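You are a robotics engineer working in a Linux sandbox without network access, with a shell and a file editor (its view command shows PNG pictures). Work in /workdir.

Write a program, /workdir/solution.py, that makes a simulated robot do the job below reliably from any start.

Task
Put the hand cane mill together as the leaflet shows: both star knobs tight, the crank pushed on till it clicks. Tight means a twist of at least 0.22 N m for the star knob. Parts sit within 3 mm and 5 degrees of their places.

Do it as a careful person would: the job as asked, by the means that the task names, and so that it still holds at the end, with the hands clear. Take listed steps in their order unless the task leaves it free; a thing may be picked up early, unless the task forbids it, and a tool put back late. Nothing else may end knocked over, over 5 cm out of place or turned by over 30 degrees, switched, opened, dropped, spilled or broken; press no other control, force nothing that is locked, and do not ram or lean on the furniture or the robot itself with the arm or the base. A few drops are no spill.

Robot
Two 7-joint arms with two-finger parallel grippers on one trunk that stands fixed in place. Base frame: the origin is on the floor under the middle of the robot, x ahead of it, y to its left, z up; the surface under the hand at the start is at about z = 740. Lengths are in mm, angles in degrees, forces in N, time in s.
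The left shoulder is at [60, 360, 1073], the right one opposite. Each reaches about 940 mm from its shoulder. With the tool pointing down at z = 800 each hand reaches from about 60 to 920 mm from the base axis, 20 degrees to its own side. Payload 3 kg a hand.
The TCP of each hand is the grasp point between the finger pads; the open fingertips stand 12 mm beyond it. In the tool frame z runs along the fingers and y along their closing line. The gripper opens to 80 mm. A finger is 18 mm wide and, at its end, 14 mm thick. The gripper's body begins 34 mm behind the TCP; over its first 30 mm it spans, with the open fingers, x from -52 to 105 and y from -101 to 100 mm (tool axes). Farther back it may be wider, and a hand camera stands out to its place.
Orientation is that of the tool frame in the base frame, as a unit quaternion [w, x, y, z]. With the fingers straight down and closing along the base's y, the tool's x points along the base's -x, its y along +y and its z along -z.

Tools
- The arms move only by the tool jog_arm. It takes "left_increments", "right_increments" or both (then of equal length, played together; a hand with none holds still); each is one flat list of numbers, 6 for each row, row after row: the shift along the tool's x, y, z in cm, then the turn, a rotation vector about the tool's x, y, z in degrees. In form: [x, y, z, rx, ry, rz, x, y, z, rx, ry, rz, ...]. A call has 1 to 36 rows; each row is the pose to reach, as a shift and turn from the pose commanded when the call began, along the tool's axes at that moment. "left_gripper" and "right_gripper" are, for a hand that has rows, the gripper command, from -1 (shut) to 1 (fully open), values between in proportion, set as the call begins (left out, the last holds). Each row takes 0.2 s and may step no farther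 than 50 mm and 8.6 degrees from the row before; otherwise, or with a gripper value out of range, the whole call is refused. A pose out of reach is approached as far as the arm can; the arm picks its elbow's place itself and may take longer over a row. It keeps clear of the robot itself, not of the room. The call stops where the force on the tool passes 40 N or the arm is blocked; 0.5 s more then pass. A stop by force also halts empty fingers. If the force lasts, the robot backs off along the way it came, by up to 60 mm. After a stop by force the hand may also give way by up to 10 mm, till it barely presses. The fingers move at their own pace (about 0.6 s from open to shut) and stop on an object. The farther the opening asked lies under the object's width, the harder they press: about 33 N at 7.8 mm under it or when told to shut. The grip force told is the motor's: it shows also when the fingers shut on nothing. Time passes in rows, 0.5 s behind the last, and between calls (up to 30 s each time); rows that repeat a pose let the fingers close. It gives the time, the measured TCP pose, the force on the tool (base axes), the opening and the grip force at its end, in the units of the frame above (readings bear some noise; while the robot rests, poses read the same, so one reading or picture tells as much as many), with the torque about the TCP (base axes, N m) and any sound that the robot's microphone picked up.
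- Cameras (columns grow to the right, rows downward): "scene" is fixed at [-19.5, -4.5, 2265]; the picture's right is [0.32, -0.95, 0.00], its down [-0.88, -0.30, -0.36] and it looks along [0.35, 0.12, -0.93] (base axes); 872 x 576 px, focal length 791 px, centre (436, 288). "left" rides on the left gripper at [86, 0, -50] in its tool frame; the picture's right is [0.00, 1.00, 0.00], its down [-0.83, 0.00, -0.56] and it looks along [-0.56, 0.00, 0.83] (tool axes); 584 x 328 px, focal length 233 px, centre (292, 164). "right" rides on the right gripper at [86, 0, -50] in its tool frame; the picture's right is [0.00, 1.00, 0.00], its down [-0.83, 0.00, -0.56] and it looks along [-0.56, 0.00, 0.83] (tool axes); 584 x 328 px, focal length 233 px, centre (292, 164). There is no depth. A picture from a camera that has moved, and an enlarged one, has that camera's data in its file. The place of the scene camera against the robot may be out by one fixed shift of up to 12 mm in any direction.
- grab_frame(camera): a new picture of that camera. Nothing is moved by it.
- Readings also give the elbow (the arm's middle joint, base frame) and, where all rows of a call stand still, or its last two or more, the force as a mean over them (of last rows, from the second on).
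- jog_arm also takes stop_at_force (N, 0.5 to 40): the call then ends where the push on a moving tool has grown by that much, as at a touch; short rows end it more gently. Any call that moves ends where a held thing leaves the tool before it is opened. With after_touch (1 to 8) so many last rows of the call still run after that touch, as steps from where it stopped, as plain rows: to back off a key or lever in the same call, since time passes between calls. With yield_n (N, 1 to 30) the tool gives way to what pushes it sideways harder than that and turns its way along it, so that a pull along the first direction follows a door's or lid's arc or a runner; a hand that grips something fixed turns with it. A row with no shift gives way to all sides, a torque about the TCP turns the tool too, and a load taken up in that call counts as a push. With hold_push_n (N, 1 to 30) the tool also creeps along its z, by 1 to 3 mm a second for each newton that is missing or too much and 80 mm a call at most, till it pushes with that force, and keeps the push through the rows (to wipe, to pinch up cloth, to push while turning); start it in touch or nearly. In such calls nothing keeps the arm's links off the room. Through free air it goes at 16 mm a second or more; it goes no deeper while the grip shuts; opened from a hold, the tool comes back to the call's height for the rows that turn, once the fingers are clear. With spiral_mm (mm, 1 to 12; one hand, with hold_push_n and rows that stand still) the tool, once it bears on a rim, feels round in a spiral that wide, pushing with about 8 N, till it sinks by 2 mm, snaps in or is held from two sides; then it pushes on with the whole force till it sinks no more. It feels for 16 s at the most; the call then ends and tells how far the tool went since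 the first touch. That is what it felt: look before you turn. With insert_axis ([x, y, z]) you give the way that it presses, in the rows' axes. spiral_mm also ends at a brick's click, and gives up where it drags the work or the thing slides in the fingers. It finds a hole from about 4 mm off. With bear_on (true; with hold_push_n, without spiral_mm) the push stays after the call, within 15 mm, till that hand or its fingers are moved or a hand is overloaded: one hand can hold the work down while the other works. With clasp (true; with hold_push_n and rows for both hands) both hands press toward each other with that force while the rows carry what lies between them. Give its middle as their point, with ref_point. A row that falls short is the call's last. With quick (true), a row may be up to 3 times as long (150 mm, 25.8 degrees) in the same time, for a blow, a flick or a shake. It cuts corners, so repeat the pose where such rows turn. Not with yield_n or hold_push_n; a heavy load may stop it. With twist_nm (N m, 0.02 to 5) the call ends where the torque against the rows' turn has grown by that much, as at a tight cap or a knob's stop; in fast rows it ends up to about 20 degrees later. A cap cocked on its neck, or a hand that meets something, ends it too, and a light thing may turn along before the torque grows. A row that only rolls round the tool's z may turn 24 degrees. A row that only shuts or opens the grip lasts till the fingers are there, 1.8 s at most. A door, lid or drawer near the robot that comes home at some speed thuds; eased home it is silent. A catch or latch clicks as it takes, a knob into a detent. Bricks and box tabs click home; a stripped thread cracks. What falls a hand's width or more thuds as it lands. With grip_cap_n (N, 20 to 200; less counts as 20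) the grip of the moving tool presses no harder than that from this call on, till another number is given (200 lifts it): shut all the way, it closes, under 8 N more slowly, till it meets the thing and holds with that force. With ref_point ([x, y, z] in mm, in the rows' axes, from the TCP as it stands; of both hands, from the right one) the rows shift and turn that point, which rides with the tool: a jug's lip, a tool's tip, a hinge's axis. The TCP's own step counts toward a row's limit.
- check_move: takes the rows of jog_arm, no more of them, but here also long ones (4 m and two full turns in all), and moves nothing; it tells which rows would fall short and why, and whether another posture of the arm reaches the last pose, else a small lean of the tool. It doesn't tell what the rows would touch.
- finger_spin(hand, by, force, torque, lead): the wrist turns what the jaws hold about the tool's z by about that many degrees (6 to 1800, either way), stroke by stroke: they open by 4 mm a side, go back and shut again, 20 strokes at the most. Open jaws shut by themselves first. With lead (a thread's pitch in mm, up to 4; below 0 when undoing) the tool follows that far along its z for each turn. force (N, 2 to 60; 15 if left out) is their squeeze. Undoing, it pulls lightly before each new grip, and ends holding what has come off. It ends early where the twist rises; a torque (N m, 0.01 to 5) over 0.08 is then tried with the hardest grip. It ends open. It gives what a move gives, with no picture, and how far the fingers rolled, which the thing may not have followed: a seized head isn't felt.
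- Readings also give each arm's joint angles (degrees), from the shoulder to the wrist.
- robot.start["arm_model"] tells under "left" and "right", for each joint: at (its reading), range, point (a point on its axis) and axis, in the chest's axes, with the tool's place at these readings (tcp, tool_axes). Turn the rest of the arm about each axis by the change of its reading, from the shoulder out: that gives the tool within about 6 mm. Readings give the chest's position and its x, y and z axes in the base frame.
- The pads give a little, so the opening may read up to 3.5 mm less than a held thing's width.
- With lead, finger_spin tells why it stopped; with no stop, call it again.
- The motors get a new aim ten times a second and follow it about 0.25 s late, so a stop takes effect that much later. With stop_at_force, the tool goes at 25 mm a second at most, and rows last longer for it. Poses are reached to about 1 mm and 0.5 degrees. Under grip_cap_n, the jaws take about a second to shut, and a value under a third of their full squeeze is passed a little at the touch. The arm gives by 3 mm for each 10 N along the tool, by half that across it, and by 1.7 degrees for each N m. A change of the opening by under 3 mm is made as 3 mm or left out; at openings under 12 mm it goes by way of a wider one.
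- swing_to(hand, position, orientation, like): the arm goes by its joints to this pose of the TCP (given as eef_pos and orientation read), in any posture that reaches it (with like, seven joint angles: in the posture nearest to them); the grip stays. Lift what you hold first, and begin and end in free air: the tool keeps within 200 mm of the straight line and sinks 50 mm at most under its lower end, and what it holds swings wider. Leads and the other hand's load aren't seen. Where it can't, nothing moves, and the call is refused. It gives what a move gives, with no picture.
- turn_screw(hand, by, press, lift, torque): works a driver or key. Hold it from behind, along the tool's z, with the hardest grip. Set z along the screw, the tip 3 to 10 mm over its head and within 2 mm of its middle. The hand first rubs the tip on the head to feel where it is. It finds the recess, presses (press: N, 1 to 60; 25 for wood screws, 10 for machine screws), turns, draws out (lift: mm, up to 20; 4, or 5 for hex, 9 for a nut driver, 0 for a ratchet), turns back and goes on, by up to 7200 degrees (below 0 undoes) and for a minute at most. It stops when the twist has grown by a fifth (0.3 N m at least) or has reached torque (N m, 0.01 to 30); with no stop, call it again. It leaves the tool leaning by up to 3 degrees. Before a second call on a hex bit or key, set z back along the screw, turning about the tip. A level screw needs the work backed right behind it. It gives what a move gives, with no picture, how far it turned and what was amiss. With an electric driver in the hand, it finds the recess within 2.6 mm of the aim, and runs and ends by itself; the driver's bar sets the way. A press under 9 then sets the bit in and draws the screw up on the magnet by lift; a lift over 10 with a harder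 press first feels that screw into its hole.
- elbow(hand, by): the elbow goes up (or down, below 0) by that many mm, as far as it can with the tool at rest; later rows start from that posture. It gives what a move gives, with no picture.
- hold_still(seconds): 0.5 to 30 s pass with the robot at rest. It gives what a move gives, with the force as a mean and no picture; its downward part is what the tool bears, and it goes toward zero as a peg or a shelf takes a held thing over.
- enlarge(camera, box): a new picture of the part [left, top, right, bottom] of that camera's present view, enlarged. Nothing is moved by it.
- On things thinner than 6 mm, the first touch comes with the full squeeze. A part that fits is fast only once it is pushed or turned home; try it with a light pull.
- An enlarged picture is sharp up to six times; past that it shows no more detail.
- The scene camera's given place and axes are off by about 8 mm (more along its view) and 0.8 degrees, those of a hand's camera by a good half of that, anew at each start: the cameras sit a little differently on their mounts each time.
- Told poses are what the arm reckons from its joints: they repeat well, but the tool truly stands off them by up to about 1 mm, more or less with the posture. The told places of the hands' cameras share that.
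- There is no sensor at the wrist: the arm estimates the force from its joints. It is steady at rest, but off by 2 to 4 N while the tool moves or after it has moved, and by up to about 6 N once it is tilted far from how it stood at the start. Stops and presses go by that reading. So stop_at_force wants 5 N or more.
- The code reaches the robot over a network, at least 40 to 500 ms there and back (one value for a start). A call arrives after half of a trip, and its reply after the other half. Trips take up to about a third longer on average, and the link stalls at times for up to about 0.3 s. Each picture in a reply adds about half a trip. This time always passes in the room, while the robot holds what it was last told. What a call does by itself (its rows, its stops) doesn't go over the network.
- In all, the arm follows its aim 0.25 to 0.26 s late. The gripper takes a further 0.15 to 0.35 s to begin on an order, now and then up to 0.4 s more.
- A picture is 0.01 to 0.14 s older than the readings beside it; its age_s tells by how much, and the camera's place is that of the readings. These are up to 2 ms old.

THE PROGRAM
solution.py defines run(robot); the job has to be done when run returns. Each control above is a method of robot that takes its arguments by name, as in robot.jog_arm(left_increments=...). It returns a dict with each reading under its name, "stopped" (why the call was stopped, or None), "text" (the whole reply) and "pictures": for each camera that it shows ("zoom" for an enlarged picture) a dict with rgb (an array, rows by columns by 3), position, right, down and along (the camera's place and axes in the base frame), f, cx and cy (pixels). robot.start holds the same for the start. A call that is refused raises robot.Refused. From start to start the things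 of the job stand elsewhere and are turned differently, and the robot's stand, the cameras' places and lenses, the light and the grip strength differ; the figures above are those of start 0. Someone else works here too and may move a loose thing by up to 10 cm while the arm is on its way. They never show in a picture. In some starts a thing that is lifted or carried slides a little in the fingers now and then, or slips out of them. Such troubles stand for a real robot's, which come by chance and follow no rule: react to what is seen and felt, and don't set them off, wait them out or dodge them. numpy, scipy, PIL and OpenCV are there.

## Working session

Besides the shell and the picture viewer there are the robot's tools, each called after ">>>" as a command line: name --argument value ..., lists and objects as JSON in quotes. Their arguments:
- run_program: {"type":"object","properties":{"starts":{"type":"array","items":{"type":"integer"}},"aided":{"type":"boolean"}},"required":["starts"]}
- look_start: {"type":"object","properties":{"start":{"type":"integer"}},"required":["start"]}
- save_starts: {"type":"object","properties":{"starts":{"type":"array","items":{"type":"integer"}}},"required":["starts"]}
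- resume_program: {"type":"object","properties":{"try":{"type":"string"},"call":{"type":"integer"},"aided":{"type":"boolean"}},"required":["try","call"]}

Start 0 reads:
time: 0.0
left_eef_pos: [556.0, 318.5, 1138.8]
left_orientation: [0.0, 0.001, 1.0, 0.0]
left_force: [0.0, 0.0, 0.0]
left_moment: [0.0, 0.0, 0.0]
left_grip_width: 80.0
left_grasp_force: 0.1
left_joint angles: [0.3, -11.0, 4.2, 120.9, 0.8, 70.2, 4.1]
left_elbow: [81.0, 353.9, 1399.2]
right_eef_pos: [482.0, -217.3, 1081.3]
right_orientation: [0.0, 0.001, 1.0, 0.0]
right_force: [0.0, 0.0, 0.0]
right_moment: [0.0, 0.0, 0.0]
right_grip_width: 80.0
right_grasp_force: 0.1
right_joint angles: [9.8, -18.2, 8.3, 136.5, 3.0, 61.6, 16.4]
right_elbow: [36.9, -351.9, 1399.0]
chest position: [-0.2, 0.1, 1073.0]
chest axes: [[1.0, -0.0004, 0.0], [0.0004, 1.0, 0.0], [0.0, 0.0, 1.0]]
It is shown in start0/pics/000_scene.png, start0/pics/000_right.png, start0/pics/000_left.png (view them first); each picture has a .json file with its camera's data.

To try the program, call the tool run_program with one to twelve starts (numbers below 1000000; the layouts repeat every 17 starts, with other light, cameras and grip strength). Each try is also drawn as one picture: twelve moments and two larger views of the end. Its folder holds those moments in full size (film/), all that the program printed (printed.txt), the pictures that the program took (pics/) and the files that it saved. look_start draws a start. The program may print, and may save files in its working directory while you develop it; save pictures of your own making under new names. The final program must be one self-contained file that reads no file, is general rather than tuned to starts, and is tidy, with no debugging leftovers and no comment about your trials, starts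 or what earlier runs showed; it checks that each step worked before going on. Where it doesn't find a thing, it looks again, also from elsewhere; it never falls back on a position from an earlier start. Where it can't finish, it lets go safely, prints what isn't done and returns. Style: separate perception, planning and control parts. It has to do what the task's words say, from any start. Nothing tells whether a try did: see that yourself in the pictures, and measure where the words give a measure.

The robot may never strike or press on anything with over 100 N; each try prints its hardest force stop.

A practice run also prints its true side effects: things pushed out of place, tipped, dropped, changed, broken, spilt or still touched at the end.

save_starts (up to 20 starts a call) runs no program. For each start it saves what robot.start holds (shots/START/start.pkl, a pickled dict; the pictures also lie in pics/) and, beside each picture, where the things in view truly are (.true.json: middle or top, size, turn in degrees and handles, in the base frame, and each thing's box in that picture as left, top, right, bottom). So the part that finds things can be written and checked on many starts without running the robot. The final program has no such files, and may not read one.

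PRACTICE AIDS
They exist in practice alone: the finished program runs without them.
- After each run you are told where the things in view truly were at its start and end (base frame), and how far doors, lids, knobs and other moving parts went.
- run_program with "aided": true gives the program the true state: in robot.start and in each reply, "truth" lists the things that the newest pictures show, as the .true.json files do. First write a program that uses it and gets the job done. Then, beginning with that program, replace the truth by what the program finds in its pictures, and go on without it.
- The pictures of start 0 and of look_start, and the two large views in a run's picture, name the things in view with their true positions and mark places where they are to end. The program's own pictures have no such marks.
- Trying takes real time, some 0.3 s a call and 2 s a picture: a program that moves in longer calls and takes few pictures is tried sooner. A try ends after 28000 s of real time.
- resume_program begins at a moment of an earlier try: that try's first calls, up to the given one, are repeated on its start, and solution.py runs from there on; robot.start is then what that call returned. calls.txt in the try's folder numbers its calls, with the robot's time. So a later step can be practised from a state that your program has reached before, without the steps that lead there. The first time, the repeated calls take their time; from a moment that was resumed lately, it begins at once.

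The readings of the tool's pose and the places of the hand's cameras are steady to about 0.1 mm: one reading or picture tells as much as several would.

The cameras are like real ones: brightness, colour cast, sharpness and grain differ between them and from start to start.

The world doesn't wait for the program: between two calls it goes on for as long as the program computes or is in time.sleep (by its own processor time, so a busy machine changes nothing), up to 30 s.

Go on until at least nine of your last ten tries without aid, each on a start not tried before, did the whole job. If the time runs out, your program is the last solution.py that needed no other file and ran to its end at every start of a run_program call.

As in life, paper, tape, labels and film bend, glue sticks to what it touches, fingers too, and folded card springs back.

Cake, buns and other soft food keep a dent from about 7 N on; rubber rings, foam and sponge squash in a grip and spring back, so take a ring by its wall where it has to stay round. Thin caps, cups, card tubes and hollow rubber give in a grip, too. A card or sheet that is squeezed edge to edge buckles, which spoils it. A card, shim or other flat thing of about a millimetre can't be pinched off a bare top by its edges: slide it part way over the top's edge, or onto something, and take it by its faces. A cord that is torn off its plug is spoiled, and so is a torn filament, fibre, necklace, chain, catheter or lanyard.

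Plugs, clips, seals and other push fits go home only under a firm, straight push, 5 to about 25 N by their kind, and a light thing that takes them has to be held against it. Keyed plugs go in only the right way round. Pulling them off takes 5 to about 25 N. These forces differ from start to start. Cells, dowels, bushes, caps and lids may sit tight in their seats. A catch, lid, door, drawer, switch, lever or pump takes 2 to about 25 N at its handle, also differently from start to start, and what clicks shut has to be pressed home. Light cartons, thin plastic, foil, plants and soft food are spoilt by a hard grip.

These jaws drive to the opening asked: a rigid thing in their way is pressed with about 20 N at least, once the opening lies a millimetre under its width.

```bash
cd /workdir && ls -laR . | head -50 && for f in start0/pics/*.json; do echo $f; cat $f; echo; done; nproc; python3 -V
```

```text
.:
total 16
drwxr-xr-x  4 agent agent 4096 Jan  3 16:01 .
drwxr-xr-x 22 root  root  4096 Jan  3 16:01 ..
drwxr-xr-x  2 agent agent 4096 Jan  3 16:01 pics
drwxr-xr-x  3 agent agent 4096 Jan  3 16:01 start0

./pics:
total 8
drwxr-xr-x 2 agent agent 4096 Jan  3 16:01 .
drwxr-xr-x 4 agent agent 4096 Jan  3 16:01 ..

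./start0:
total 12
drwxr-xr-x 3 agent agent 4096 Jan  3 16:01 .
drwxr-xr-x 4 agent agent 4096 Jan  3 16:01 ..
drwxr-xr-x 2 agent agent 4096 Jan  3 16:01 pics

./start0/pics:
total 1196
drwxr-xr-x 2 agent agent   4096 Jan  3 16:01 .
drwxr-xr-x 3 agent agent   4096 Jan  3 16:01 ..
-rw-r--r-- 1 agent agent    194 Jan  1  1970 000_left.json
-rw-r--r-- 1 agent agent 286548 Jan  1  1970 000_left.png
-rw-r--r-- 1 agent agent    195 Jan  1  1970 000_right.json
-rw-r--r-- 1 agent agent 264351 Jan  1  1970 000_right.png
-rw-r--r-- 1 agent agent    195 Jan  1  1970 000_scene.json
-rw-r--r-- 1 agent agent 651186 Jan  1  1970 000_scene.png
start0/pics/000_left.json
{"position": [470.0, 317.9, 1190.3], "right": [0.0011, 1.0, 0.0006], "down": [0.8273, -0.0012, 0.5618], "along": [0.5618, -0.0001, -0.8273], "f": 232.8, "cx": 292.0, "cy": 164.0, "age_s": 0.047}
start0/pics/000_right.json
{"position": [394.2, -217.8, 1131.5], "right": [0.0019, 1.0, 0.0001], "down": [0.8273, -0.0016, 0.5618], "along": [0.5618, -0.0009, -0.8273], "f": 232.8, "cx": 292.0, "cy": 164.0, "age_s": 0.022}
start0/pics/000_scene.json
{"position": [-19.5, -4.5, 2265.0], "right": [0.3176, -0.9482, 0.0], "down": [-0.8831, -0.2958, -0.3642], "along": [0.3453, 0.1157, -0.9313], "f": 791.3, "cx": 436.0, "cy": 288.0, "age_s": 0.023}
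2
Python 3.13.15
```

View /workdir/start0/pics/000_scene.png

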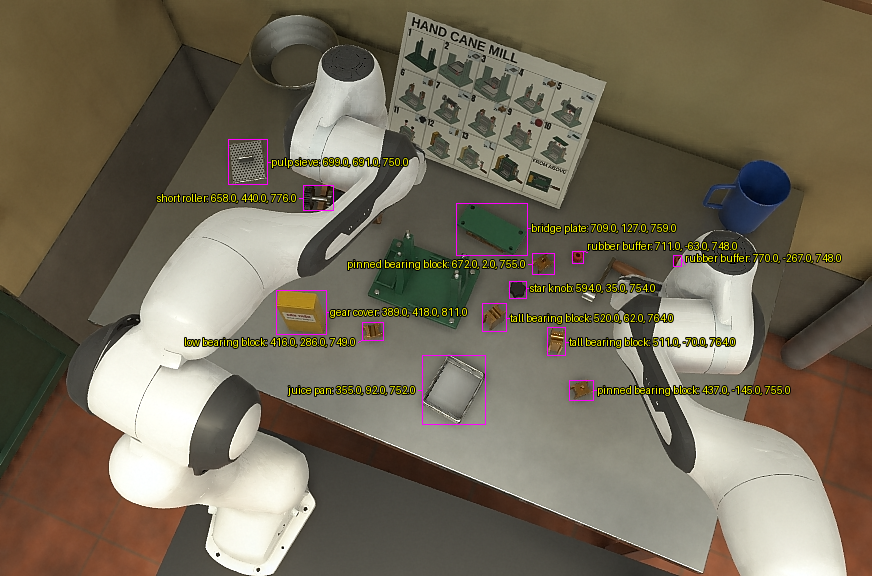

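View /workdir/start0/pics/000_right.png

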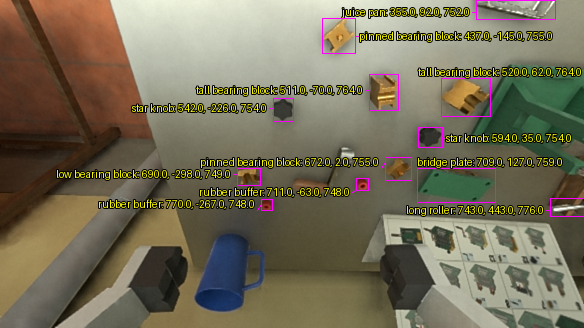

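View /workdir/start0/pics/000_left.png

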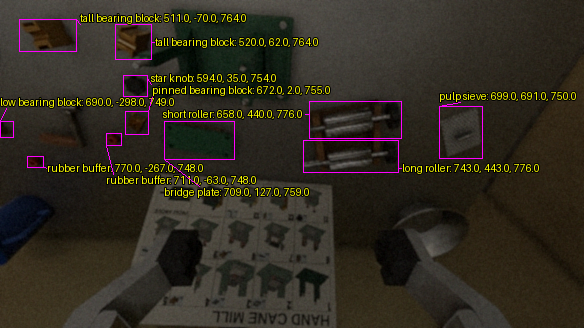

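>>> save_starts --starts '[0,1,2,3,4,5,6,7,8,9,10,11,12,13,14,15,16]'

```text
shots/0: start.pkl, pics/000_scene.true.json, pics/000_right.true.json, pics/000_left.true.json
shots/1: start.pkl, pics/000_scene.true.json, pics/000_right.true.json, pics/000_left.true.json
shots/2: start.pkl, pics/000_scene.true.json, pics/000_right.true.json, pics/000_left.true.json
shots/3: start.pkl, pics/000_scene.true.json, pics/000_right.true.json, pics/000_left.true.json
shots/4: start.pkl, pics/000_scene.true.json, pics/000_right.true.json, pics/000_left.true.json
shots/5: start.pkl, pics/000_scene.true.json, pics/000_right.true.json, pics/000_left.true.json
shots/6: start.pkl, pics/000_scene.true.json, pics/000_right.true.json, pics/000_left.true.json
shots/7: start.pkl, pics/000_scene.true.json, pics/000_right.true.json, pics/000_left.true.json
shots/8: start.pkl, pics/000_scene.true.json, pics/000_right.true.json, pics/000_left.true.json
shots/9: start.pkl, pics/000_scene.true.json, pics/000_right.true.json, pics/000_left.true.json
shots/10: start.pkl, pics/000_scene.true.json, pics/000_right.true.json, pics/000_left.true.json
shots/11: start.pkl, pics/000_scene.true.json, pics/000_right.true.json, pics/000_left.true.json
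shots/12: start.pkl, pics/000_scene.true.json, pics/000_right.true.json, pics/000_left.true.json
shots/13: start.pkl, pics/000_scene.true.json, pics/000_right.true.json, pics/000_left.true.json
shots/14: start.pkl, pics/000_scene.true.json, pics/000_right.true.json, pics/000_left.true.json
shots/15: start.pkl, pics/000_scene.true.json, pics/000_right.true.json, pics/000_left.true.json
shots/16: start.pkl, pics/000_scene.true.json, pics/000_right.true.json, pics/000_left.true.json
```

```bash
cd /workdir && ls -R shots | head -30; cat shots/0/pics/*scene.true.json; pip list 2>/dev/null; free -g; df -h .; which gcc g++ cc
```

```text
shots:
0
1
10
11
12
13
14
15
16
2
3
4
5
6
7
8
9

shots/0:
pics
start.pkl

shots/0/pics:
000_left.json
000_left.png
000_left.true.json
000_right.json
000_right.png
000_right.true.json
{"time_s": 0.0, "things": [{"name": "juice pan", "centre": [355.0, 92.0, 752.0], "size": [86.0, 110.0, 24.0], "yaw": -100.0, "tilt": 0, "foot_top_z": [740.0, 764.0], "box": [422, 355, 485, 424]}, {"name": "pulp sieve", "centre": [699.0, 691.0, 750.0], "size": [77.0, 101.0, 21.0], "yaw": 119.0, "tilt": 0, "foot_top_z": [740.0, 761.0], "box": [228, 139, 267, 184]}, {"name": "low bearing block", "centre": [416.0, 286.0, 749.0], "size": [25.0, 38.0, 18.0], "yaw": -148.0, "tilt": 0, "foot_top_z": [740.0, 758.0], "box": [362, 322, 383, 340]}, {"name": "tall bearing block", "centre": [520.0, 62.0, 764.0], "size": [25.0, 38.0, 49.0], "yaw": -121.0, "tilt": 0, "foot_top_z": [740.0, 789.0], "box": [482, 303, 506, 331]}, {"name": "pinned bearing block", "centre": [437.0, -145.0, 755.0], "size": [25.0, 38.0, 30.0], "yaw": -140.0, "tilt": 0, "foot_top_z": [740.0, 770.0], "box": [569, 380, 593, 400]}, {"name": "rubber buffer", "centre": [770.0, -267.0, 748.0], "size": [22.0,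 22.0, 16.0], "yaw": 6.0, "tilt": 0, "foot_top_z": [740.0, 756.0], "box": [673, 255, 681, 266]}, {"name": "low bearing block", "centre": [690.0, -298.0, 749.0], "size": [25.0, 38.0, 18.0], "yaw": 11.0, "tilt": 0, "foot_top_z": [740.0, 758.0]}, {"name": "tall bearing block", "centre": [511.0, -70.0, 764.0], "size": [25.0, 38.0, 49.0], "yaw": -82.0, "tilt": 0, "foot_top_z": [740.0, 789.0], "box": [547, 327, 565, 355]}, {"name": "pinned bearing block", "centre": [672.0, 2.0, 755.0], "size": [25.0, 38.0, 30.0], "yaw": -128.0, "tilt": 0, "foot_top_z": [740.0, 770.0], "box": [532, 253, 554, 274]}, {"name": "rubber buffer", "centre": [711.0, -63.0, 748.0], "size": [22.0, 22.0, 16.0], "yaw": -178.0, "tilt": 0, "foot_top_z": [740.0, 756.0], "box": [572, 251, 583, 263]}, {"name": "short roller", "centre": [658.0, 440.0, 776.0], "size": [49.0, 49.0, 169.0], "yaw": 11.0, "tilt": 90, "foot_top_z": [747.0, 804.0], "box": [303, 185, 333, 210]}, {"name": "long roller", "centre": [743.0, 443.0, 776.0], "size": [49.0, 49.0, 195.0], "yaw": 11.0, "tilt": 90, "foot_top_z": [747.0, 804.0]}, {"name": "bridge plate", "centre": [709.0, 127.0, 759.0], "size": [138.0, 58.0, 10.0], "yaw": -102.0, "tilt": 0, "foot_top_z": [754.0, 764.0], "box": [456, 203, 527, 255]}, {"name": "gear cover", "centre": [389.0, 418.0, 811.0], "size": [32.0, 72.0, 143.0], "yaw": 13.0, "tilt": 0, "foot_top_z": [740.0, 883.0], "box": [276, 290, 326, 334]}, {"name": "star knob", "centre": [542.0, -226.0, 754.0], "size": [34.0, 34.0, 28.0], "yaw": 87.0, "tilt": 0, "foot_top_z": [740.0, 768.0]}, {"name": "star knob", "centre": [594.0, 35.0, 754.0], "size": [34.0, 34.0, 28.0], "yaw": -92.0, "tilt": 0, "foot_top_z": [740.0, 768.0], "box": [509, 281, 526, 298]}]}               total        used        free      shared  buff/cache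   available
Mem:               3           0           3           0           0           3
Swap:              0           0           0
Filesystem      Size  Used Avail Use% Mounted on
/dev/vda        252G  1.4G   80G   2% /which: no gcc in (/usr/local/sbin:/usr/local/bin:/usr/sbin:/usr/bin:/sbin:/bin)
which: no g++ in (/usr/local/sbin:/usr/local/bin:/usr/sbin:/usr/bin:/sbin:/bin)
which: no cc in (/usr/local/sbin:/usr/local/bin:/usr/sbin:/usr/bin:/sbin:/bin)
```

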